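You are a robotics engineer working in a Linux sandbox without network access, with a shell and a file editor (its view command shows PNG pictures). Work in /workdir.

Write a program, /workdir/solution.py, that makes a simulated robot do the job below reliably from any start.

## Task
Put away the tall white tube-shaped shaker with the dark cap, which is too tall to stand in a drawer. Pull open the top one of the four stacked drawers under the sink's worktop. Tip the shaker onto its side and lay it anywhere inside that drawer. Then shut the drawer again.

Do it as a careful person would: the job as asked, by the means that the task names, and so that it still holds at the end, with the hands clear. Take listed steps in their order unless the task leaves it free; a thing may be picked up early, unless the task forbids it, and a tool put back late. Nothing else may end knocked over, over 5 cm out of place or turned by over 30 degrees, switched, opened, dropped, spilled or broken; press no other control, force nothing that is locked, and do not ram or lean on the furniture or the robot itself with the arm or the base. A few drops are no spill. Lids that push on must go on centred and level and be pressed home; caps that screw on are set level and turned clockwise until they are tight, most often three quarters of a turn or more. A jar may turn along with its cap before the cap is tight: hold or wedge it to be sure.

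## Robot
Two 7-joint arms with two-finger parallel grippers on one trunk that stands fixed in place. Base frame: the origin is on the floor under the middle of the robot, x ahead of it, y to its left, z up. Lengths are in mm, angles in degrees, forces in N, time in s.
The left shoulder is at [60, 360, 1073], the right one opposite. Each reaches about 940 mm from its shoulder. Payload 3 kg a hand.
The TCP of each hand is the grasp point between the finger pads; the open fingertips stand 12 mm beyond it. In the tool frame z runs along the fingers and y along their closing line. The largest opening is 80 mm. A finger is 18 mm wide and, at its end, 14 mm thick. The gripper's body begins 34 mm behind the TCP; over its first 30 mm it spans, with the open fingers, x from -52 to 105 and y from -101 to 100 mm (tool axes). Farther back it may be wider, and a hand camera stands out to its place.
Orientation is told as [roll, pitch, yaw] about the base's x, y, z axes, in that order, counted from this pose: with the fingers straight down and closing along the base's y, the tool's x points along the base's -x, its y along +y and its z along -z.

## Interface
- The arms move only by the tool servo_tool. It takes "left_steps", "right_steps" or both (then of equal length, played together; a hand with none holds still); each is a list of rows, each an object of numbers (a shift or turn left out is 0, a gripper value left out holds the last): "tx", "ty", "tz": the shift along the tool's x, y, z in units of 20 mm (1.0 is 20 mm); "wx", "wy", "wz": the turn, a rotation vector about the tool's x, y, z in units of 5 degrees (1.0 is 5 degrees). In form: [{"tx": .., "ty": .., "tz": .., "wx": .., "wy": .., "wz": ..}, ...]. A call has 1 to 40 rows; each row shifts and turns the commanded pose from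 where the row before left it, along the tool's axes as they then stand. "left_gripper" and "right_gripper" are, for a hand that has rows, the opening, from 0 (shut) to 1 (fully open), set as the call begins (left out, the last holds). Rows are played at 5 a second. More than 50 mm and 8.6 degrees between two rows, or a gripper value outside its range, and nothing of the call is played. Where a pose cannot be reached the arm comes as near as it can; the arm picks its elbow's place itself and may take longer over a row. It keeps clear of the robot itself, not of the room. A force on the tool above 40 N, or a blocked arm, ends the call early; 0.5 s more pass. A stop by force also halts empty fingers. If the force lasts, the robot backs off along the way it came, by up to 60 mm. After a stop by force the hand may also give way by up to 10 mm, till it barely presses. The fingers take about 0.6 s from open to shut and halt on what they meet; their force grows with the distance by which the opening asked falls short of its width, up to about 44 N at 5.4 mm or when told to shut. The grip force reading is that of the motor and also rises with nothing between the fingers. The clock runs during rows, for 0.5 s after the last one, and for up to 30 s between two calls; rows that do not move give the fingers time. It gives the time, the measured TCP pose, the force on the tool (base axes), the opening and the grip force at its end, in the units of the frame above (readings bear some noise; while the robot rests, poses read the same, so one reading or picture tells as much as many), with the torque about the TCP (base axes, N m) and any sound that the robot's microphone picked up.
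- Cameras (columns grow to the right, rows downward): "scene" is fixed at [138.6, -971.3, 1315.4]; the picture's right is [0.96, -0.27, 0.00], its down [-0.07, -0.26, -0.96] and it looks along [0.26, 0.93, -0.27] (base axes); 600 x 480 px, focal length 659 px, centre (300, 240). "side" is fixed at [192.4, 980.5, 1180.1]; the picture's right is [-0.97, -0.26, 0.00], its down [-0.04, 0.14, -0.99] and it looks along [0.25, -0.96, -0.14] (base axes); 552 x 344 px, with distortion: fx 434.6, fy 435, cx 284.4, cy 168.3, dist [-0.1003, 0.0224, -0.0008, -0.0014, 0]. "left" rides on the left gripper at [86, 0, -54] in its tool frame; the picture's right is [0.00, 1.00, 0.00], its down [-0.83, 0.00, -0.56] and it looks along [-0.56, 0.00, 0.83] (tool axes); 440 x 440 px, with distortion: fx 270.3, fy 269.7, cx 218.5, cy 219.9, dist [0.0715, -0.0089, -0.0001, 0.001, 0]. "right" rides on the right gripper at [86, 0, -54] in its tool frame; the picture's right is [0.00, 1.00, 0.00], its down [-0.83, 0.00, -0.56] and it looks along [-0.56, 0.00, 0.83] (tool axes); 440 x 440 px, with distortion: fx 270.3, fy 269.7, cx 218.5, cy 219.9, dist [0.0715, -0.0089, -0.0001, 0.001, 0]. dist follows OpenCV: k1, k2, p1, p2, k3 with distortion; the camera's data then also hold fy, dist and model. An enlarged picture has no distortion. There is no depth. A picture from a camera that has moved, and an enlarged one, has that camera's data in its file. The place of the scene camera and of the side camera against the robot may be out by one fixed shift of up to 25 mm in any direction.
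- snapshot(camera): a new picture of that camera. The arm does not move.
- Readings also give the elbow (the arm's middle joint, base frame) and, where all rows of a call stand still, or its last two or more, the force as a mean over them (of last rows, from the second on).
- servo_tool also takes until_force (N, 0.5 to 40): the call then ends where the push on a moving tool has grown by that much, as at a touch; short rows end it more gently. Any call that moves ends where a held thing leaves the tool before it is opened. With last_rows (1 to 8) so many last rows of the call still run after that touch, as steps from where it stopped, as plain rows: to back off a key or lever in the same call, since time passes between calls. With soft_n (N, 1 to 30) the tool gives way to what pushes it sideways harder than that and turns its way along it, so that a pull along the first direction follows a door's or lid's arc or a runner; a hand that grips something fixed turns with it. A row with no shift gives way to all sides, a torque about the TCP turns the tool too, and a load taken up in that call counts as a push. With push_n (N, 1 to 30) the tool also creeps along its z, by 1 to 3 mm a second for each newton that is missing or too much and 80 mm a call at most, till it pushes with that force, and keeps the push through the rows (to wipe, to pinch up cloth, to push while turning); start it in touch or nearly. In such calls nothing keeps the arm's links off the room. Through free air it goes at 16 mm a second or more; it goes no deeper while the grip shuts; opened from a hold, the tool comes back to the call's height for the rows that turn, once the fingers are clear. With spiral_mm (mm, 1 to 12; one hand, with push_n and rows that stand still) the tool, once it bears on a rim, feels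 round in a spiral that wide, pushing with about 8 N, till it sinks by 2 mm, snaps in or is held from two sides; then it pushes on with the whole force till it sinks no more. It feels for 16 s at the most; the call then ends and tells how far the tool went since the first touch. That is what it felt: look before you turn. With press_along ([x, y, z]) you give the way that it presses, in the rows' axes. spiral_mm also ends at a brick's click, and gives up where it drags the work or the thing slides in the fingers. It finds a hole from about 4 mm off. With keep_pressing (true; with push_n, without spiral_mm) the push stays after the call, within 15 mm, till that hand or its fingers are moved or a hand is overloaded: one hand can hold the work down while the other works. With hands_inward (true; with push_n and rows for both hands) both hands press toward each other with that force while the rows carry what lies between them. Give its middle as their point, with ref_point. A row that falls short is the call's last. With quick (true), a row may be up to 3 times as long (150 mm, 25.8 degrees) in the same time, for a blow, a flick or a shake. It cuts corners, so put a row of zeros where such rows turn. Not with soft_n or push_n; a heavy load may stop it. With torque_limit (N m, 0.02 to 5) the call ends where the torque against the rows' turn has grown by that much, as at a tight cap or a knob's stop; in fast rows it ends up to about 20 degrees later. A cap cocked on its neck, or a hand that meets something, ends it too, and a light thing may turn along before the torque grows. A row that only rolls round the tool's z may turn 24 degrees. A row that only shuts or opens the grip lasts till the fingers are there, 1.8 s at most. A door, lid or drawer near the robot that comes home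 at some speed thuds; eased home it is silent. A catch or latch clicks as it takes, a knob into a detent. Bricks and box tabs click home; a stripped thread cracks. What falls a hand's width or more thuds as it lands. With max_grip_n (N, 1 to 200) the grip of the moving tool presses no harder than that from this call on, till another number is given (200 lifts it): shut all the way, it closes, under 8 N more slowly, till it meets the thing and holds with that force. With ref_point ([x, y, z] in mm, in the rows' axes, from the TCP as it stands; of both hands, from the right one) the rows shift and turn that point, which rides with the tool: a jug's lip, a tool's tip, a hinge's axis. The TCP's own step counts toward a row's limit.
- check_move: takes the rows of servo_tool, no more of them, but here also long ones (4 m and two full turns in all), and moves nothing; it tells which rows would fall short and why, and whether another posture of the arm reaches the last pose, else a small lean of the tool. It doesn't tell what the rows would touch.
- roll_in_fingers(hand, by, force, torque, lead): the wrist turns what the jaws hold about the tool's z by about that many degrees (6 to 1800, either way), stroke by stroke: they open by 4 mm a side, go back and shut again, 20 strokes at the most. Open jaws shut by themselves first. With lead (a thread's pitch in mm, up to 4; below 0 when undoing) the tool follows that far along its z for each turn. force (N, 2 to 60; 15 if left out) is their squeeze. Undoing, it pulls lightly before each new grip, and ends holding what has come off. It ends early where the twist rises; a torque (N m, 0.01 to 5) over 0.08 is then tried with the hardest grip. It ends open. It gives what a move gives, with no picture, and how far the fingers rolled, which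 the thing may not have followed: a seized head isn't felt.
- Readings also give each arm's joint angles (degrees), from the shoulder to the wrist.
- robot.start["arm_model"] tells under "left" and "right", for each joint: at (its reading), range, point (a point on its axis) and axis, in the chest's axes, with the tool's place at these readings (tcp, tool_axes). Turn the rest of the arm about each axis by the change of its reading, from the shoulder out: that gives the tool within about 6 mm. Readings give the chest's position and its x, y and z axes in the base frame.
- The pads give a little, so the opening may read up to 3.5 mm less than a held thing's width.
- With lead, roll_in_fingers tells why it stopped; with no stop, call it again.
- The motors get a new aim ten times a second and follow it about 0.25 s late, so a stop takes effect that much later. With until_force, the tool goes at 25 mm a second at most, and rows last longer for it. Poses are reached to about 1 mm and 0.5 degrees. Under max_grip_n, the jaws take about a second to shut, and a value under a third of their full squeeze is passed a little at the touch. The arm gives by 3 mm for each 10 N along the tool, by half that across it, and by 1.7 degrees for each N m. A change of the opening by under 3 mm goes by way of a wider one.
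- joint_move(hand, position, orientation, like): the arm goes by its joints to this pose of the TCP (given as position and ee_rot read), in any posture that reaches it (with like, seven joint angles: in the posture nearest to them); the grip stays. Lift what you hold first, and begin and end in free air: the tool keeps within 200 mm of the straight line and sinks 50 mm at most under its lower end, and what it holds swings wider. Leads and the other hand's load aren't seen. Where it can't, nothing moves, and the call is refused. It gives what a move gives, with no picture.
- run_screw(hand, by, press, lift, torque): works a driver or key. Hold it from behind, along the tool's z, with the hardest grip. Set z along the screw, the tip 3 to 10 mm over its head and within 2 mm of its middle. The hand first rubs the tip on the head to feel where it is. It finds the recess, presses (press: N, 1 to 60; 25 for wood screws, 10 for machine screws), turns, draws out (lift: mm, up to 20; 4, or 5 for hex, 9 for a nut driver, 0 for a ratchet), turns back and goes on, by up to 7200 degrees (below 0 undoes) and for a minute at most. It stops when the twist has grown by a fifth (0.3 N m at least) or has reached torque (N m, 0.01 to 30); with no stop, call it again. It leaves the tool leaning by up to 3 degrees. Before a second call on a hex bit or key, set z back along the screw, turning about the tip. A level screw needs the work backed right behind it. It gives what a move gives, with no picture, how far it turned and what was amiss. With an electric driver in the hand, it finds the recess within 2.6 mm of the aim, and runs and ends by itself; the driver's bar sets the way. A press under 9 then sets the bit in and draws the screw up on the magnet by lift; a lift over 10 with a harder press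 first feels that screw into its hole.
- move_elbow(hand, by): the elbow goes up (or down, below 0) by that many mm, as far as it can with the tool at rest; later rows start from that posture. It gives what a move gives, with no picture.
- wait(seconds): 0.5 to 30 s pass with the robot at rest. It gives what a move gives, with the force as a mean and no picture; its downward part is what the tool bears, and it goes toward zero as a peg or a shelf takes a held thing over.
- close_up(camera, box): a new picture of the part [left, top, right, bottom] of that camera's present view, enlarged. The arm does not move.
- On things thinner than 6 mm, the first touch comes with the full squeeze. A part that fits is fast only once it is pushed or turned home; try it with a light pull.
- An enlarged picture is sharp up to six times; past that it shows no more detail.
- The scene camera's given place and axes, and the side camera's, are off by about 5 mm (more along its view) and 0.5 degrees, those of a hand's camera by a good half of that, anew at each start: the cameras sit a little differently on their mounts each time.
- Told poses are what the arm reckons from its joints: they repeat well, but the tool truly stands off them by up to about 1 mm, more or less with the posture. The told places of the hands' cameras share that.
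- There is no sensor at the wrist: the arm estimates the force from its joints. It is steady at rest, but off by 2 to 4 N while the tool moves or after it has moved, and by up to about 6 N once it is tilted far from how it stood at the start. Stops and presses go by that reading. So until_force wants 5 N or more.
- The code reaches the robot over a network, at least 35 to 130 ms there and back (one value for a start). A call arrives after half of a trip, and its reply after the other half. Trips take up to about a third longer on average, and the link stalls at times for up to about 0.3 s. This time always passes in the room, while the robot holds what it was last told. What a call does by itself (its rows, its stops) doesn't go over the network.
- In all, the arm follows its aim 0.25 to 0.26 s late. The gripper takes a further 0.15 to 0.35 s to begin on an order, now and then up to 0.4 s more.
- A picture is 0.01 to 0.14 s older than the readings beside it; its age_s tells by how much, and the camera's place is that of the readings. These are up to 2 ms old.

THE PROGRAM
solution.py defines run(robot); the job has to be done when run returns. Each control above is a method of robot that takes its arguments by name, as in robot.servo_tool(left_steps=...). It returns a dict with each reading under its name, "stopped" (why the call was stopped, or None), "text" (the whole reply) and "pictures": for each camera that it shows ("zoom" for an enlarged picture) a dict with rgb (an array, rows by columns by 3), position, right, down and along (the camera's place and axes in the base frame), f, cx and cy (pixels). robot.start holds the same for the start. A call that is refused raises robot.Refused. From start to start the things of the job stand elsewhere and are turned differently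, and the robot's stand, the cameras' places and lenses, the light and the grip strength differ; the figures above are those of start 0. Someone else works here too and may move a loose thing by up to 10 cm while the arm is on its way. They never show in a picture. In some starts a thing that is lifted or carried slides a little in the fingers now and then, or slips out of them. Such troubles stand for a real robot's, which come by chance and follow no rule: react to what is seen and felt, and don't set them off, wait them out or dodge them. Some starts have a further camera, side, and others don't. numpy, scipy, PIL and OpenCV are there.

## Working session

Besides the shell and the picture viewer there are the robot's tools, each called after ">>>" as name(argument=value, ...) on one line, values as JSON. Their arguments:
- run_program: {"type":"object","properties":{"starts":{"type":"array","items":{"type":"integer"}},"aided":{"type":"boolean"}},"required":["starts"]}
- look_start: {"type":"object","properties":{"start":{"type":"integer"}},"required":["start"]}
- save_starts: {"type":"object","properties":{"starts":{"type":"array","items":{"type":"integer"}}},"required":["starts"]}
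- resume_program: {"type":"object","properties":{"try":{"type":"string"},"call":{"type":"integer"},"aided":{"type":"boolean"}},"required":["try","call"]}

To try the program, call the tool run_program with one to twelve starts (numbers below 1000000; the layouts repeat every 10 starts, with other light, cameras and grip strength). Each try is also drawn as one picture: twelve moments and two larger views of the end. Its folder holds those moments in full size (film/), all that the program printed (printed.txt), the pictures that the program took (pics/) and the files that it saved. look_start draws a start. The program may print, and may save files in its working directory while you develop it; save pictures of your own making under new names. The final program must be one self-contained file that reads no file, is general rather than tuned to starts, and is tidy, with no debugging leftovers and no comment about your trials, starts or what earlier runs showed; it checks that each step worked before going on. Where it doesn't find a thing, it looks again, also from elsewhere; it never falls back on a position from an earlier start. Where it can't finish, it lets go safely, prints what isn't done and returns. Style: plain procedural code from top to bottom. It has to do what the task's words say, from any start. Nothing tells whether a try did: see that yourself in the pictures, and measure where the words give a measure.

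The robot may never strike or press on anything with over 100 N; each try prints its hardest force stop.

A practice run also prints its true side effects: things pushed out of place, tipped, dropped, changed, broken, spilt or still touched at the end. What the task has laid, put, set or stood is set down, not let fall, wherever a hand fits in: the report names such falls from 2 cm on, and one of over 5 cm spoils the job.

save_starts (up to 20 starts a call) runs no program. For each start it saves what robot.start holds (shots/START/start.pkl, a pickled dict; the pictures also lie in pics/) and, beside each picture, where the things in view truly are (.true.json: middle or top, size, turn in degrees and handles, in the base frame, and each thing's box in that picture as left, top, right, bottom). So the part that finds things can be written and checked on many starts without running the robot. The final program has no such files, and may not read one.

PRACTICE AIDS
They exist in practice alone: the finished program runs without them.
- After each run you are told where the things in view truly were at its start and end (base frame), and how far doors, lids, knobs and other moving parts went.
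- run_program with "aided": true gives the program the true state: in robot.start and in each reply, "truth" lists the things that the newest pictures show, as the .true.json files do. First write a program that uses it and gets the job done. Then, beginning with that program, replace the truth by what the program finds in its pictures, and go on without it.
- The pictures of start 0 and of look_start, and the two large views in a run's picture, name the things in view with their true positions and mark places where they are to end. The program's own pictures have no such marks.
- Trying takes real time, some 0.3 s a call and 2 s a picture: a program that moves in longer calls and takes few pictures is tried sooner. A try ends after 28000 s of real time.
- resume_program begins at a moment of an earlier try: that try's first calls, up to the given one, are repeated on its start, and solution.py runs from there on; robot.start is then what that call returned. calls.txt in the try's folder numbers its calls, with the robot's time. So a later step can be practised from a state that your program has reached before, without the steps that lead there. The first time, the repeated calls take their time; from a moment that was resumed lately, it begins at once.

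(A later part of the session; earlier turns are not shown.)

```bash
cd /workdir && ls -la . src runs && cat src/a_head.py
```

```text
.:
total 116
drwxr-xr-x  8 agent agent  4096 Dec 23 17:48 .
drwxr-xr-x 22 root  root   4096 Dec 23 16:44 ..
-rw-r--r--  1 agent agent  3667 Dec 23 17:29 core0.py
-rw-r--r--  1 agent agent   799 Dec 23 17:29 e.py
-rw-r--r--  1 agent agent  4564 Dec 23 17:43 fake.py
-rw-r--r--  1 agent agent   315 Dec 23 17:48 ff.sh
-rw-r--r--  1 agent agent  1680 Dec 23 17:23 geo.py
-rw-r--r--  1 agent agent   624 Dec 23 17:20 mont.py
drwxr-xr-x  2 agent agent  4096 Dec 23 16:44 pics
drwxr-xr-x  6 agent agent  4096 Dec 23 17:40 runs
drwxr-xr-x 22 agent agent  4096 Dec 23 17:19 shots
-rw-r--r--  1 agent agent 35262 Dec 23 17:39 solution.py
drwxr-xr-x  2 agent agent  4096 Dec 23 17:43 src
drwxr-xr-x  3 agent agent  4096 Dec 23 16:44 start0
-rw-r--r--  1 agent agent   497 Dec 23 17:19 summ.py
-rw-r--r--  1 agent agent   875 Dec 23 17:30 t1.py
-rw-r--r--  1 agent agent  2291 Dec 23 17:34 t2.py
-rw-r--r--  1 agent agent  1148 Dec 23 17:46 t3.py
-rw-r--r--  1 agent agent   635 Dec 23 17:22 tile.py
drwxr-xr-x  2 agent agent  4096 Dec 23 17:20 v

runs:
total 24
drwxr-xr-x 6 agent agent 4096 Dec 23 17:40 .
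drwxr-xr-x 8 agent agent 4096 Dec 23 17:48 ..
drwxr-xr-x 4 agent agent 4096 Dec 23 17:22 002_start0
drwxr-xr-x 4 agent agent 4096 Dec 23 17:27 003_start0
drwxr-xr-x 4 agent agent 4096 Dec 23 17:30 004_start6
drwxr-xr-x 4 agent agent 4096 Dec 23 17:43 005_start0

src:
total 56
drwxr-xr-x 2 agent agent  4096 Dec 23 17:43 .
drwxr-xr-x 8 agent agent  4096 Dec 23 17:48 ..
-rw-r--r-- 1 agent agent 13249 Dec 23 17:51 a_head.py
-rw-r--r-- 1 agent agent  9139 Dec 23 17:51 b_plan.py
-rw-r--r-- 1 agent agent   349 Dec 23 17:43 c_fake.py
-rw-r--r-- 1 agent agent  2028 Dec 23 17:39 c_truth.py
-rw-r--r-- 1 agent agent  9990 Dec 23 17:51 d_task.py
"""Put the tall shaker away in the top drawer of the sink unit.

Lengths are in mm and angles in degrees. The unit's frame has its origin on
the floor under the top drawer's knob, with u pointing into the unit, v to its
left and z up. A pose is a pair (position, rotation matrix) in the base frame.
"""
import cv2
import numpy as np
from scipy.spatial.transform import Rotation

HANDS = ("left", "right")
UP = np.array([0.0, 0.0, 1.0])
TOOL_DOWN = np.diag([-1.0, 1.0, -1.0])

# The sink unit, in its own frame.
WORKTOP, WORKTOP_UNDERSIDE = 910.0, 870.0
FRONT_EDGE, BACK_EDGE, RIGHT_END, LEFT_END = -18.0, 600.0, -320.0, 1780.0
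SINK_EDGE = 460.0
KNOB_HEIGHT, KNOB_RADIUS = 796.0, 17.5
FACE, FACE_BACK, FACE_HALF_WIDTH, FACE_TOP = 22.0, 42.0, 299.0, 866.0
BOX_FRONT, BOX_BACK, BOX_HALF_WIDTH = 54.0, 540.0, 256.0
BOX_FLOOR, BOX_RIM = 760.0, 838.0
WIDE_OPEN, KNOB_STANDOFF = 300.0, 55.0

# The shaker and the jar that stands near it.
RADIUS, LENGTH = 27.0, 176.0
JAR_RADIUS, JAR_HEIGHT = 30.0, 89.0

# The robot.
LEAST_ROOM = 1.0
STAND_FRONT, STAND_HALF_WIDTH, STAND_TOP = 160.0, 490.0, 740.0
CAMERA_PLACE = np.array([86.0, 0.0, -54.0])
CAMERA_AXES = np.array([[0, 1, 0], [-0.827, 0, -0.562], [-0.562, 0, 0.827]]).T


class Trouble(Exception):
    """A step did not work; the message says what was seen or felt."""


# ---------------------------------------------------------------- geometry

def unit(vector):
    vector = np.asarray(vector, float)
    return vector / np.maximum(np.linalg.norm(vector, axis=-1, keepdims=True), 1e-9)


def turn(axis, degrees):
    """Rotation matrices about an axis, one for each angle."""
    return Rotation.from_rotvec(np.radians(degrees)[..., None] * unit(axis)).as_matrix()


def combinations(*options):
    """Every combination of the options, as one flat array for each."""
    return [grid.ravel().astype(float) for grid in np.meshgrid(*options, indexing="ij")]


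def triples(x, y, z):
    return np.stack(np.broadcast_arrays(x, y, z), -1).astype(float)


def from_unit(job, u, v, z):
    return triples(u, v, z) @ turn(UP, job["heading"]).T + job["origin"]


def to_unit(job, points):
    return (points - job["origin"]) @ turn(UP, job["heading"])


def inward(job):
    return turn(UP, job["heading"])[:, 0]


def tool_pose(job, hand):
    reading = job["reading"]
    angles = Rotation.from_euler("xyz", reading[hand + "_ee_rot"], degrees=True)
    return np.array(reading[hand + "_position"], float), angles.as_matrix() @ TOOL_DOWN


def joints(job, hand):
    return np.array(job["reading"][hand + "_joint angles"], float)


def finger_gap(job, hand):
    return job["reading"][hand + "_finger_gap"]


def other(hand):
    return HANDS[hand == "left"]


# -------------------------------------------------------------- kinematics

def read_arm(start, hand):
    """The arm's joints, and balls that cover its links, as at the start."""
    model = start["arm_model"][hand]
    chest = np.array(start["chest position"])
    point, axis = np.array(model["point"]) + chest, unit(model["axis"])
    tool = Rotation.from_matrix(np.array(model["tool_axes"]).T).as_matrix()
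    low, high = np.array(model["range"]).T + [[3], [-3]]
    low[3], high[5] = 34, 150  # neither a straight elbow nor a folded wrist
    shoulder, elbow, wrist = point[1], point[3], point[4]
    knuckle = point[6] + tool[:, 2] * ((wrist - point[6]) @ tool[:, 2])
    upper = unit(point[2] - shoulder)
    fore = axis[4] * np.sign(axis[4] @ (wrist - elbow))
    balls = [(1, shoulder + side * axis[1], 60) for side in (-72, 72)]
    balls += [(1, shoulder + along * upper, 64) for along in (70, 140, 210, 275)]
    balls += [(2, elbow + side * axis[3], 64) for side in (-54, 54)]
    balls += [(3, wrist - back * fore, 64) for back in (330, 270, 215)]
    balls += [(4, wrist - back * fore + side * axis[5], radius)
              for back, side, radius in ((160, 50, 52), (105, 80, 44), (55, 88, 46), (0, 75, 62))]
    balls += [(5, wrist, 60), (5, (wrist + knuckle) / 2, 54)]
    balls += [(5, knuckle + along * tool[:, 2], 50) for along in (-38, 0, 38)]
    link, centre, radius = map(np.array, zip(*balls))
    return {"at": np.array(model["at"]), "low": low, "high": high, "point": point,
            "axis": axis, "tcp": np.array(model["tcp"]) + chest, "tool": tool,
            "ball link": link, "ball centre": centre, "ball radius": radius}


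def link_motions(arm, postures):
    """How each link is turned and shifted from the start, for many postures."""
    angles = np.radians(postures - arm["at"])[:, :, None, None]
    turned, shift = np.eye(3)[None], np.zeros((1, 3))
    turns, shifts = [], []
    for index, (axis, point) in enumerate(zip(arm["axis"], arm["point"])):
        cross, angle = np.cross(np.eye(3), axis), angles[:, index]
        after = turned @ (np.eye(3) + np.sin(angle) * cross + (1 - np.cos(angle)) * (cross @ cross))
        turned, shift = after, shift + (turned - after) @ point
        turns.append(turned)
        shifts.append(shift)
    return np.stack(turns, 1), np.stack(shifts, 1)


def forward(arm, postures):
    turns, shifts = link_motions(arm, postures)
    return turns[:, 6] @ arm["tcp"] + shifts[:, 6], turns[:, 6] @ arm["tool"]


def solve(arm, position, rotation, postures, rounds):
    """Bring postures to tool poses by least joint motion, as the servo does.

    Gives the postures and by how much each misses its pose.
    """
    for remaining in range(rounds, -1, -1):
        turns, shifts = link_motions(arm, postures)
        tcp = turns[:, 6] @ arm["tcp"] + shifts[:, 6]
        twist = rotation @ (turns[:, 6] @ arm["tool"]).transpose(0, 2, 1)
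        error = np.hstack([(position - tcp) / 300, Rotation.from_matrix(twist).as_rotvec()])
        if not remaining:
            return postures, 300 * np.linalg.norm(error, axis=1)
        axes = np.einsum("nkij,kj->nki", turns, arm["axis"])
        levers = tcp[:, None] - np.einsum("nkij,kj->nki", turns, arm["point"]) - shifts
        effect = np.concatenate([np.cross(axes, levers) / 300, axes], 2)
        damped = effect.transpose(0, 2, 1) @ effect + 5e-4 * np.eye(6)
        step = np.degrees(effect @ np.linalg.solve(damped, error[..., None]))[..., 0]
        step *= 30 / np.maximum(30, np.abs(step).max(1, keepdims=True))
        postures = np.clip(postures + step, arm["low"], arm["high"])


# --------------------------------------------------------------- clearance

def hand_balls(gap=None):
    """Balls (x, y, z, radius) in the tool's frame that outline the gripper.

    Without a gap, the fingers are left out.
    """
    balls = [(x, y, z, 8) for x in (-12, 12) for y in np.linspace(-95, 95, 8) for z in (-45, -105)]
    balls += [(x, y, -75, 8) for x in (-12, 12) for y in (-95, 95)]
    balls += [(0, y, -75, 24) for y in (-75, -25, 25, 75)]
    balls += [(-48, y, z, 5) for y in (-12, 12) for z in (-52, -80)]
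    balls += [(93, 0, -68, 20), (68, 0, -83, 9), (46, 0, -91, 9), (0, 0, -132, 47)]
    balls += [(0, y, -125, 20) for y in (-75, 75)]
    if gap is not None:
        balls += [(0, side * (gap / 2 + y), z, radius) for side in (-1, 1)
                  for y, z, radius in ((7, 2, 10), (13, -13, 10), (18, -28, 12))]
    return np.array(balls, float)


def across(axis):
    """Two directions at right angles to an axis and to each other."""
    first = unit(np.cross(axis, [0.31, 0.17, 0.05] + 2 * np.roll(axis, 1, -1) * [1, -1, 1]))
    return first, np.cross(axis, first)


def shaker_balls(foot, axis):
    """Balls (x, y, z, radius) that outline the shaker."""
    rim = turn(axis, np.arange(0, 360, 30)) @ across(axis)[0] * (RADIUS - 3)
    balls = [(*(foot + along * axis + point), 4) for along in (4, LENGTH - 4) for point in rim]
    balls += [(*(foot + along * axis), RADIUS) for along in np.linspace(RADIUS, LENGTH - RADIUS, 7)]
    return np.array(balls)


def block(job, u, v, z):
    """An obstacle (middle, half sizes, heading, rounding) square to the unit."""
    spans = np.array([u, v, z], float)
    return from_unit(job, *spans.mean(1)), np.ptp(spans, axis=1) / 2, job["heading"], 0.0


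def post(foot, height, radius):
    return np.array(foot) + UP * height / 2, UP * height / 2, 0.0, radius


def obstacles(job, without=()):
    """The room and the fixed parts of the robot, less the things named."""
    out, whole = job["opening"], (RIGHT_END, LEFT_END)
    face, box = (-FACE_HALF_WIDTH, FACE_HALF_WIDTH), (-BOX_HALF_WIDTH, BOX_HALF_WIDTH)
    named = {
        "worktop": [block(job, (FRONT_EDGE, BACK_EDGE), whole, (WORKTOP_UNDERSIDE, WORKTOP))],
        "wall": [block(job, (BACK_EDGE - 30, 900), (-1500, 2500), (0, 2500))],
        "tap": [block(job, (290, BACK_EDGE), (640, LEFT_END), (WORKTOP, 1300))],
        "cabinet": [block(job, (FACE, BACK_EDGE), whole, (BOX_RIM + 10, WORKTOP_UNDERSIDE)),
                    block(job, (-10, BACK_EDGE), whole, (0, 675)),
                    block(job, (FACE, BACK_EDGE), (face[1], LEFT_END), (0, WORKTOP_UNDERSIDE))],
        "drawer": [block(job, (FACE - out, FACE_BACK - out), face, (726, FACE_TOP)),
                   block(job, (FACE_BACK - out, BOX_FRONT - out), box, (740, BOX_RIM)),
                   block(job, (FACE - out, FACE), (box[1], box[1] + 14), (740, BOX_RIM)),
                   block(job, (FACE - out, FACE), (box[0] - 14, box[0]), (740, BOX_RIM))],
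        "drawer floor": [block(job, (FACE - out, BACK_EDGE), box, (726, BOX_FLOOR))],
        "knob": [block(job, (-10 - out, FACE - out), (-18, 18), KNOB_HEIGHT + np.array([-18, 18]))],
        "robot": [(np.array([STAND_FRONT - 180, 0, STAND_TOP - 20]),
                   np.array([195, STAND_HALF_WIDTH + 15, 35]), 0.0, 0.0),
                  post((0, 0, 0), STAND_TOP, 110), post((-170, 0, STAND_TOP), 1000, 70)],
        "jar": [], "shaker": []}
    if job["jar"] is not None:
        named["jar"] = [post(job["jar"], JAR_HEIGHT + 3, JAR_RADIUS + 4)]
    if job["shaker"] is not None:
        foot, axis = job["shaker"]
        level = np.array([LENGTH / 2 * np.hypot(*axis[:2]), 0, max(RADIUS, LENGTH / 2 * abs(axis[2]))])
        heading = np.degrees(np.arctan2(axis[1], axis[0]))
        named["shaker"] = [(foot + axis * LENGTH / 2, level, heading, RADIUS + 3)]
    return [solid for name, solids in named.items() if name not in without for solid in solids]


def distance_to_solids(solids, centres, radii):
    """The least distance of each set of balls from upright, rounded boxes."""
    x, y, z = np.moveaxis(centres, -1, 0).astype(np.float32, order="C")
    least = np.full(x.shape, np.inf, np.float32)
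    for middle, half, heading, rounding in solids:
        (mx, my, mz), (hx, hy, hz) = middle.tolist(), half.tolist()
        cos, sin = turn(UP, heading)[:2, 0].tolist()
        dx = np.maximum(np.abs((x - mx) * cos + (y - my) * sin) - hx, 0)
        dy = np.maximum(np.abs((y - my) * cos - (x - mx) * sin) - hy, 0)
        side, dz = np.sqrt(dx * dx + dy * dy) - rounding, np.abs(z - mz) - hz
        inside = np.minimum(np.maximum(side, dz), 0)
        least = np.minimum(least, np.sqrt(np.maximum(side, 0) ** 2 + np.maximum(dz, 0) ** 2) + inside)
    return (least - radii).min(-1)


def distance_between(centres, radii, other_centres, other_radii):
    """The least distance between two sets of balls, for each posture."""
    a, b = centres.astype(np.float32), other_centres.astype(np.float32)
    squares = (a * a).sum(-1)[..., None] + (b * b).sum(-1)[..., None, :] - 2 * a @ b.swapaxes(-1, -2)
    return ((np.sqrt(np.abs(squares)) - other_radii.astype(np.float32)).min(-1) - radii).min(-1)


def place_balls(balls, position, rotation):
    return balls[:, :3] @ rotation.swapaxes(-1, -2) + position[..., None, :]


def arm_balls(arm, postures, carried):
    """Centres and radii of the balls of the links and of what rides on the tool."""
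    turns, shifts = link_motions(arm, postures)
    link = arm["ball link"]
    links = np.einsum("nkij,kj->nki", turns[:, link], arm["ball centre"]) + shifts[:, link]
    tool = place_balls(carried, turns[:, 6] @ arm["tcp"] + shifts[:, 6], turns[:, 6] @ arm["tool"])
    return np.concatenate([links, tool], 1), np.concatenate([arm["ball radius"], carried[:, 3]])


def clearance(job, hand, postures, carried, without=()):
    """How far the arm stays from the room and from the robot in each posture."""
    arm, idle = job["arms"][hand], job["arms"][other(hand)]
    centres, radii = arm_balls(arm, postures.reshape(-1, 7), carried)
    link = np.concatenate([arm["ball link"], np.full(len(carried), 6)])
    moving, hand_end = link >= 2, link >= 5
    bases = [post(each["point"][1] - UP * 333, 300, 95) for each in (arm, idle)]
    least = distance_to_solids(obstacles(job, without) + bases, centres[:, moving], radii[moving])
    idle_hand = np.array([(0, y, -60, 75) for y in (-55, 55)] + [(85, 0, -70, 35)], float)
    idle_centres, idle_radii = arm_balls(idle, joints(job, other(hand))[None], idle_hand)
    least = np.minimum(least, distance_between(centres, radii, idle_centres[0], idle_radii + 25))
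    for near, far, spare in ((link <= 1, hand_end, 15), (link == 3, link == 6, 5)):
        own = distance_between(centres[:, far], radii[far], centres[:, near], radii[near] + spare)
        least = np.minimum(least, own)
    return least.reshape(postures.shape[:-1])
```

```bash
cd /workdir && cat src/b_plan.py
```

```text
# ---------------------------------------------------------------- planning

def strain(arm, paths):
    """A cost for joints that come near their limits or swing fast along a path."""
    room = np.minimum(paths - arm["low"], arm["high"] - paths).min(1)
    swing = np.abs(np.diff(paths, axis=1)).max((1, 2), initial=0)
    return (np.maximum(14 - room, 0) ** 2).sum(1) / 6 + 3 * np.maximum(swing - 12, 0)


def make_plans(job, hand, places, rotation, carried, bias, without=(), openings=None):
    """Plans for a hand to pass, in straight lines, along any of some rows of places.

    Row n is places[n], taken with the tool turned as rotation[n], and is liked
    the less, the greater bias[n] is. The drawer stands at openings[k] when the
    tool is at place k. A plan is (cost, hand, n, the posture at each place).
    """
    arm = job["arms"][hand]
    stages = [{**job, "opening": opening} for opening in openings or [job["opening"]] * places.shape[1]]
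    usable = (np.linalg.norm(places - 207 * rotation[:, None, :, 2] - arm["point"][1], axis=2) < 805).all(1)
    for stop, stage in enumerate(stages):
        balls = place_balls(carried, places[usable, stop], rotation[usable])
        usable[usable] = distance_to_solids(obstacles(stage, without), balls, carried[:, 3]) > LEAST_ROOM
    if not usable.any():
        return []
    which = np.resize(job["random"].permutation(np.flatnonzero(usable)), min(2400, 40 * usable.sum()))
    spread = job["random"].normal(size=(len(which), 7)) * [40, 30, 45, 20, 70, 25, 70]
    spread *= job["random"].uniform(0, 1.3, (len(which), 1))
    paths = np.clip(joints(job, hand) + spread, arm["low"], arm["high"])[:, None]
    room = np.full(len(which), np.inf)
    for stop, stage in enumerate(stages):
        postures, miss = solve(arm, places[which, stop], rotation[which], paths[:, -1], 4 if stop else 24)
        paths = np.concatenate([paths, postures[:, None]], 1)
        room[miss >= 1] = 0
        if (miss < 1).any():
            room[miss < 1] = np.minimum(room[miss < 1], clearance(stage, hand, postures[miss < 1], carried, without))
        which, paths, room = which[room > LEAST_ROOM], paths[room > LEAST_ROOM], room[room > LEAST_ROOM]
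        if not len(which):
            return []
    paths = paths[:, 1:]
    way = np.abs(paths[:, 0] - joints(job, hand)) @ [1, 1, 1, 1, 0.7, 0.7, 0.4] / 14
    cost = bias[which] + way + strain(arm, paths) + np.maximum(22 - room, 0) ** 2 / 4
    return [(cost[n], hand, which[n], paths[n]) for n in range(len(which))]


def drop_height(job, points):
    """How far something at these points would fall."""
    u, v, z = np.moveaxis(to_unit(job, points), -1, 0)
    on_worktop = (u > FRONT_EDGE) & (v > RIGHT_END + 40) & (v < SINK_EDGE - 20)
    on_drawer = (u > BOX_FRONT + 20 - job["opening"]) & (np.abs(v) < BOX_HALF_WIDTH - 30)
    return z - np.where(on_worktop, WORKTOP, np.where(on_drawer, BOX_FLOOR + 60, 500))


def fill_in(corners, count):
    """Evenly spaced points on each leg of paths that are given by their corners."""
    share = np.linspace(0, 1, count + 1)[1:, None]
    legs = corners[:, :-1, None] + share * np.diff(corners, axis=1)[:, :, None]
    return legs.reshape(len(corners), -1, corners.shape[-1])


def find_route(job, hand, goal, carried, load=None):
    """The corners of a clear path of the joints to a posture, or None.

    With a load, a point in the tool's frame, the path keeps that point low
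    over the worktop and the open drawer.
    """
    arm, start = job["arms"][hand], joints(job, hand)
    needed = min(8, clearance(job, hand, np.array([start, goal]), carried).min() - 3)
    best = np.linspace(start, goal, 4)
    for attempt, spread in enumerate((0, 12, 25, 12, 6, 45, 25, 10, 70, 40, 20, 10)):
        corners = np.repeat(best[None], 70 if spread else 1, 0)
        noise = job["random"].normal(size=(len(corners) - 1, 3, 7))
        corners[1:, 1:3] += spread * (0.6 * noise[:, :1] + 0.4 * noise[:, 1:])
        corners[:, 1:3] = np.clip(corners[:, 1:3], arm["low"], arm["high"])
        paths = fill_in(corners, 12)
        room = clearance(job, hand, paths, carried)
        cost = np.linalg.norm(np.diff(corners, axis=1), axis=2).sum(1) / 10
        cost += np.maximum(35 - room, 0).mean(1) * 2 + np.maximum(needed + 3 - room, 0).sum(1) * 2
        if load is not None:
            position, rotation = forward(arm, paths.reshape(-1, 7))
            cost += drop_height(job, position + rotation @ load).reshape(room.shape).mean(1) / 3
        best = corners[cost.argmin()]
        if attempt >= 4 or load is None:
            room = clearance(job, hand, fill_in(best[None], 60), carried).min()
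            if room > (needed if attempt >= 4 else max(needed, min(25, 3 * needed))):
                return best if attempt else best[[0, 3]]
    return None


# ------------------------------------------------------------------ motion

def order(job, control, **arguments):
    """Give the robot an order and keep its readings; tells why it stopped, if it did."""
    try:
        job["reading"] = getattr(job["robot"], control)(**arguments)
    except job["robot"].Refused as refusal:
        raise Trouble(f"{control} was refused: {refusal}") from None
    return job["reading"]["stopped"]


def straight_rows(pose, targets, step):
    """Servo rows that lead from a pose through the targets in straight lines."""
    rows = []
    for target in targets:
        shift, twist = target[0] - pose[0], Rotation.from_matrix(pose[1].T @ target[1]).as_rotvec()
        count = int(max(np.linalg.norm(shift) / step, np.degrees(np.linalg.norm(twist)) / 4)) + 1
        for row in range(count):
            rotation = pose[1] @ Rotation.from_rotvec(twist * row / count).as_matrix()
            values = np.concatenate([shift @ rotation / 20, np.degrees(twist) / 5]) / count
            rows.append(dict(zip(("tx", "ty", "tz", "wx", "wy", "wz"), values.tolist())))
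        pose = target
    return rows


def glide(job, hand, targets, step=16, **options):
    """Move the tool through poses in straight lines; tells why it stopped, if it did."""
    rows = straight_rows(tool_pose(job, hand), targets, step)
    for first in range(0, len(rows), 40):
        stopped = order(job, "servo_tool", **{hand + "_steps": rows[first:first + 40]}, **options)
        if stopped:
            return stopped
    return None


def shift_tool(job, hand, shift, **options):
    position, rotation = tool_pose(job, hand)
    return glide(job, hand, [(position + shift, rotation)], **options)


def set_fingers(job, hand, gap, **options):
    rows = {hand + "_steps": [{"tz": 0.0}] * 7, hand + "_gripper": gap / 80}
    return order(job, "servo_tool", **rows, **options)


def follow_route(job, hand, corners):
    """Go along a path of the joints in short legs, so that the arm keeps to it."""
    for begin, end in zip(corners, corners[1:]):
        postures = np.linspace(begin, end, int(np.abs(end - begin).max() / 35) + 2)[1:]
        for posture, position, rotation in zip(postures, *forward(job["arms"][hand], postures)):
            angles = Rotation.from_matrix(rotation @ TOOL_DOWN).as_euler("xyz", degrees=True)
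            stopped = order(job, "joint_move", hand=hand, position=position.tolist(),
                            orientation=angles.tolist(), like=posture.tolist())
            log('leg', hand, posture, joints(job, hand) - posture, job["reading"]["time"], stopped)  # DEBUG
            if stopped:
                raise Trouble(f"the {hand} arm stopped on its way: {stopped}")


def start_best_plan(job, plans, stop, carried, purpose, load=None):
    """Take an arm to the given stop of the best plan that it can get to."""
    plans = sorted(plans, key=lambda plan: plan[0])
    for plan in plans[:3] + plans[3::8][:5]:
        _, hand, _, path = plan
        corners = find_route(job, hand, path[stop], carried, load)
        log('plan', purpose, len(plans), plan[:3], path[stop], corners is not None)  # DEBUG
        if corners is not None:
            follow_route(job, hand, corners)
            return plan
    raise Trouble(f"no clear way was found to {purpose}")


def aim_camera(job, hand, eyes, target):
    """Take a hand's camera to one of the places, the earlier the better, facing the target."""
    number, spin, dip = combinations(range(len(eyes)), range(0, 360, 45), (0, 12))
    eye = np.array(eyes, float)[number.astype(int)]
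    ahead = unit(target - eye)
    right = unit(np.cross(ahead, UP))
    camera = np.stack([right, np.cross(ahead, right), ahead], -1) @ turn(UP, spin) @ turn([1, 0, 0], dip)
    rotation = camera @ CAMERA_AXES.T
    position, carried = eye - rotation @ CAMERA_PLACE, hand_balls(80)
    plans = make_plans(job, hand, position[:, None], rotation, carried, 4 * number)
    start_best_plan(job, plans, 0, carried, "a viewpoint")


def stand_back(job, hand):
    """Take a hand up to its own side, from where it overlooks the work."""
    side = 1 if hand == "left" else -1
    eyes = [(x, side * y, z) for x, y, z in ((330, 400, 1330), (400, 460, 1330), (400, 360, 1420))]
    aim_camera(job, hand, eyes, from_unit(job, 130, 50, WORKTOP))
```

```bash
cd /workdir && cat src/d_task.py src/c_truth.py
```

```text
# -------------------------------------------------------------- the drawer

def widest_opening(job):
    """How far the drawer can come out without meeting the robot's stand."""
    out, v = np.meshgrid(np.arange(0, WIDE_OPEN + 1), np.linspace(-1, 1, 61) * FACE_HALF_WIDTH)
    front = from_unit(job, FACE - out, v, STAND_TOP)
    ahead = np.hypot(np.maximum(front[..., 0] - STAND_FRONT, 0),
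                     np.maximum(np.abs(front[..., 1]) - STAND_HALF_WIDTH, 0))
    return float(out[0][np.minimum.accumulate(ahead.min(0)) > 6].max(initial=0))


def plan_slide(job, goal):
    """Plans to take the knob and slide the drawer until it stands that far out."""
    roll, lean = combinations(range(0, 360, 30), range(-50, 71, 10))
    level = turn(UP, job["heading"]) @ turn([0, 1, 0], -90) @ TOOL_DOWN
    rotation = level @ turn(UP, roll) @ turn([0, 1, 0], lean)
    openings = [job["opening"], *np.linspace(job["opening"], goal, 8), goal]
    places = from_unit(job, -np.array(openings), 0, KNOB_HEIGHT) + np.zeros((len(roll), 1, 3))
    places[:, [0, -1]] -= KNOB_STANDOFF * rotation[:, None, :, 2]
    return [plan for hand in HANDS for plan in
            make_plans(job, hand, places, rotation, hand_balls(), np.abs(lean) / 6, openings=openings)]


def grip_knob(job, hand, knob):
    rotation = tool_pose(job, hand)[1]
    set_fingers(job, hand, 60)
    glide(job, hand, [(knob - 35 * rotation[:, 2], rotation)])
    if glide(job, hand, [(knob + 2 * inward(job), rotation)], until_force=12):
        raise Trouble("the hand met something before it was at the knob")
    set_fingers(job, hand, 0, soft_n=6)
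    log('knob', tool_pose(job, hand)[0] - knob, finger_gap(job, hand), job["reading"][hand + "_ft_force"])  # DEBUG
    if not 26 < finger_gap(job, hand) < 42:
        raise Trouble(f"the fingers shut to {finger_gap(job, hand):.0f} mm, not on the knob")


def let_go(job, hand, gap=80, back=70):
    """Open the fingers and draw the hand straight back."""
    set_fingers(job, hand, gap)
    shift_tool(job, hand, -back * tool_pose(job, hand)[1][:, 2])


def slide_drawer(job, goal):
    while abs(job["opening"] - goal) > 5:
        hand = slide_stage(job, goal)
        set_fingers(job, hand, 80)
        stand_back(job, hand)


def slide_stage(job, goal):
    """Take the drawer by its knob and slide it until it stands that far out."""
    plans = plan_slide(job, goal)
    if abs(goal - job["opening"]) > 170 and min([plan[0] for plan in plans], default=99) > 45:
        goal = (goal + job["opening"]) / 2
        plans = plan_slide(job, goal)
    hand = start_best_plan(job, plans, 0, hand_balls(80), "the knob")[1]
    log('stage', job["opening"], goal, tool_pose(job, hand)[1][:, 2], tool_pose(job, hand)[1][:, 0])  # DEBUG
    find_knob(job, hand)
    try:
        grip_knob(job, hand, from_unit(job, -job["opening"], 0, KNOB_HEIGHT))
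        shut_place = tool_pose(job, hand)[0] + job["opening"] * inward(job)
        fast_part = job["opening"] - max(goal, 25)
        stopped = shift_tool(job, hand, fast_part * inward(job), step=12, soft_n=8)
        job["opening"] = (shut_place - tool_pose(job, hand)[0]) @ inward(job)
        log('slid', job["opening"], stopped, finger_gap(job, hand), job["reading"][hand + "_ft_force"], job["reading"][hand + "_moment"])  # DEBUG
        if not goal and not stopped:
            stopped = shift_tool(job, hand, (job["opening"] + 10) * inward(job), step=3, until_force=18)
            job["opening"] = (shut_place - tool_pose(job, hand)[0]) @ inward(job)
            log('home', job["opening"], stopped, finger_gap(job, hand), job["reading"][hand + "_ft_force"])  # DEBUG
    finally:
        let_go(job, hand, 60, KNOB_STANDOFF)
    return hand


# -------------------------------------------------------------- the shaker

def grasp_pose(shaker, around, side, lean, height):
    """Tool poses that hold the shaker across its body, at a height above its foot."""
    foot, axis = shaker
    ahead = turn(axis, around) @ across(axis)[0]
    along = np.asarray(side)[..., None] * axis
    rotation = np.stack([along, np.cross(ahead, along), ahead], -1) @ turn([0, 1, 0], -lean * side)
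    return foot + np.asarray(height)[..., None] * axis - 2 * ahead, rotation


def go_before_shaker(job):
    """Bring the hand that can best take the shaker up before it; gives hand and height."""
    around, side, lean, height = combinations(range(0, 360, 10), (-1, 1), (0, 6, 12), (75, 90, 105, 120))
    position, rotation = grasp_pose(job["shaker"], around, side, lean, height)
    places = position[:, None] - rotation[:, None, :, 2] * np.array([110, 70, 35, 0, 0])[:, None]
    places[:, -1] += 30 * UP
    bias, carried = np.abs(height - 85) / 3 + lean / 3, hand_balls(80)
    plans = [plan for hand in HANDS for plan in make_plans(job, hand, places, rotation, carried, bias, ["shaker"])]
    _, hand, which, _ = start_best_plan(job, plans, 0, carried, "the shaker")
    log('grasp', hand, around[which], side[which], lean[which], height[which], rotation[which][:, 2])  # DEBUG
    return hand, position[which], rotation[which]


def pick_up(job):
    hand, position, rotation = go_before_shaker(job)
    planned = job["shaker"][0]
    for back in (50, 0):
        find_shaker_near(job, hand)
        if np.linalg.norm(job["shaker"][0] - planned) > 12:
            let_go(job, hand)
            raise Trouble("the shaker has been moved")
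        target = position + job["shaker"][0] - planned - back * rotation[:, 2]
        if glide(job, hand, [(target, rotation)], step=12):
            raise Trouble("the hand met something on its way to the shaker")
    find_shaker_near(job, hand)
    set_fingers(job, hand, 0)
    position, rotation = tool_pose(job, hand)
    log('gripped', finger_gap(job, hand), job["reading"][hand + "_ft_force"], job["reading"][hand + "_moment"])  # DEBUG
    job["held"] = (job["shaker"][0] - position) @ rotation, job["shaker"][1] @ rotation
    job["shaker"] = None
    stopped = shift_tool(job, hand, 30 * UP, step=8)
    log('lifted', stopped, finger_gap(job, hand), job["reading"][hand + "_ft_force"], job["reading"][hand + "_moment"])  # DEBUG
    if stopped:
        raise Trouble(stopped)
    return hand


def way_down(job, carried, rotation, heights):
    """For each of the tool's turns, the u at each height that keeps it clearest of the drawer."""
    options = np.arange(FACE_BACK + 50 - job["opening"], FRONT_EDGE - 30, 2.0)
    solids = [block(job, (FRONT_EDGE, BACK_EDGE), (-900, 900), (WORKTOP_UNDERSIDE, WORKTOP))]
    for back, top in ((FACE_BACK, FACE_TOP), (BOX_FRONT, BOX_RIM)):
        solids.append(block(job, np.array([FACE, back]) - job["opening"], (-900, 900), (700, top)))
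    room = np.array([distance_to_solids(solids, place_balls(carried, from_unit(job, options, 0, z), rotation[:, None]),
                                        carried[:, 3]) for z in heights])
    shortfall = np.maximum(30 - room, 0) ** 3
    sidestep = np.abs(options[:, None] - options)
    sidestep = np.where(sidestep > 8, np.inf, 10 * sidestep)
    total, came_from = shortfall[0], []
    for level in shortfall[1:]:
        totals = total[:, None, :] + sidestep
        came_from.append(totals.argmin(2))
        total = totals.min(2) + level
    chosen = [total.argmin(1)]
    for earlier in came_from[::-1]:
        chosen.append(earlier[np.arange(len(rotation)), chosen[-1]])
    return options[np.array(chosen[::-1]).T]


def plan_laying(job, hand, headings, sideways):
    """Plans to lower the held shaker level into the drawer, and the poses of each way down."""
    foot, axis = job["held"]
    carried = np.vstack([hand_balls(finger_gap(job, hand)), shaker_balls(foot, axis)])
    level = TOOL_DOWN @ turn([0, 1, 0], np.degrees(np.arctan(axis[2] / axis[0])))
    rest = BOX_FLOOR + RADIUS - (level @ foot)[2]
    heights = rest + np.array([175, 150, 130, 115, 100, 90, 80, 70, 60, 50, 40, 20, 0])
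    rotation = turn(UP, headings) @ level
    u = way_down(job, carried, rotation, heights)
    number, v = combinations(range(len(rotation)), sideways)
    number = number.astype(int)
    places, rotation = from_unit(job, u[number], v[:, None], heights), rotation[number]
    plans = make_plans(job, hand, places, rotation, carried, np.abs(v) / 40, ["drawer floor"])
    return plans, places, rotation, carried


def lay_in_drawer(job, hand):
    plans, places, rotation, carried = plan_laying(job, hand, np.arange(0, 360, 10), range(-150, 151, 50))
    middle = job["held"][0] + job["held"][1] * LENGTH / 2
    which = start_best_plan(job, plans, 0, carried, "the drawer", middle)[2]
    places, rotation = places[which], rotation[which]
    log('lay', to_unit(job, places), rotation[:, 0])  # DEBUG
    find_in_hand(job, hand)
    way = [(place, rotation) for place in places]
    stopped = glide(job, hand, way + [(places[-1] - 6 * UP, rotation)], until_force=7)
    log('laid', stopped, tool_pose(job, hand)[0] - places[-1], finger_gap(job, hand), job["reading"][hand + "_ft_force"], job["reading"][hand + "_moment"])  # DEBUG
    truth_log(job)  # DEBUG
    set_fingers(job, hand, 80)
    job["held"] = None
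    glide(job, hand, way[-2::-1])
    truth_log(job)  # DEBUG
    stand_back(job, hand)


def run(robot):
    job = {"robot": robot, "reading": robot.start, "random": np.random.default_rng(0),
           "arms": {hand: read_arm(robot.start, hand) for hand in HANDS},
           "opening": 0.0, "shaker": None, "jar": None, "held": None}
    find_unit(job)
    for hand in HANDS:
        stand_back(job, hand)
    survey(job)
    slide_drawer(job, widest_opening(job))
    for attempt in range(3):
        try:
            survey(job)
            hand = pick_up(job)
            lay_in_drawer(job, hand)
            break
        except Trouble as trouble:
            print(trouble)
            order(job, "wait", seconds=3)
            truth_log(job)
            if job["held"] is not None:
                return
    survey(job)
    slide_drawer(job, 0)
    survey(job)


import pickle, time
np.set_printoptions(precision=1, suppress=True, linewidth=200)
T0 = time.process_time()
def log(*a):
    print('%.1f' % (time.process_time() - T0), *[round(float(x), 1) if isinstance(x, (float, np.floating)) else x for x in a])
TRUTH = {}
COUNT = [0]
def shot(job, cam, tag):
    r = job["robot"].snapshot(camera=cam)
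    for o in r.get("truth", []): TRUTH[o["name"]] = o
    COUNT[0] += 1
    pickle.dump(dict(pic=r["pictures"][cam], cam=cam, reading={k: v for k, v in job["reading"].items() if k not in ("pictures", "text")}, truth=dict(TRUTH), seen=r.get("truth"),
                     job={k: v for k, v in job.items() if k not in ("robot", "reading", "random")}), open(f"{COUNT[0]:02d}_{tag}_{cam}.pkl", "wb"))
def use_truth(job):
    if "garlic powder shaker" in TRUTH:
        o = TRUTH["garlic powder shaker"]
        job["shaker"] = (np.array(o["centre"]) - 84 * UP, UP)
        if o["tilt"] > 10: job["shaker"] = None
    if "mustard jar" in TRUTH:
        job["jar"] = np.array(TRUTH["mustard jar"]["centre"]) - 43 * UP
def truth_log(job):
    for c in HANDS: shot(job, c, "log")
    log([{k: v for k, v in TRUTH[n].items() if k != 'box'} for n in ("garlic powder shaker", "garlic shaker cap") if n in TRUTH])
def find_unit(job):
    for o in job["robot"].start["truth"]: TRUTH[o["name"]] = o
    d = TRUTH["top sink unit drawer"]
    job["origin"] = np.array(d["handles"][0]) * [1, 1, 0]
    job["heading"] = np.degrees(np.arctan2(-d["axis"][1], -d["axis"][0]))
    use_truth(job)
def survey(job):
    for c in HANDS: shot(job, c, "survey")
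    use_truth(job)
def find_knob(job, hand):
    shot(job, hand, "knob")
def find_shaker_near(job, hand):
    shot(job, hand, "near")
    use_truth(job)
def find_in_hand(job, hand):
    truth_log(job)
    p, R = tool_pose(job, hand)
    c, t = [np.array(TRUTH[n]["centre"]) for n in ("garlic powder shaker", "garlic shaker cap")]
    a = unit(t - c)
    log('in hand', (c - 84 * a - p) @ R, 100 * a @ R, 'planned', job["held"][0], 100 * job["held"][1])
```

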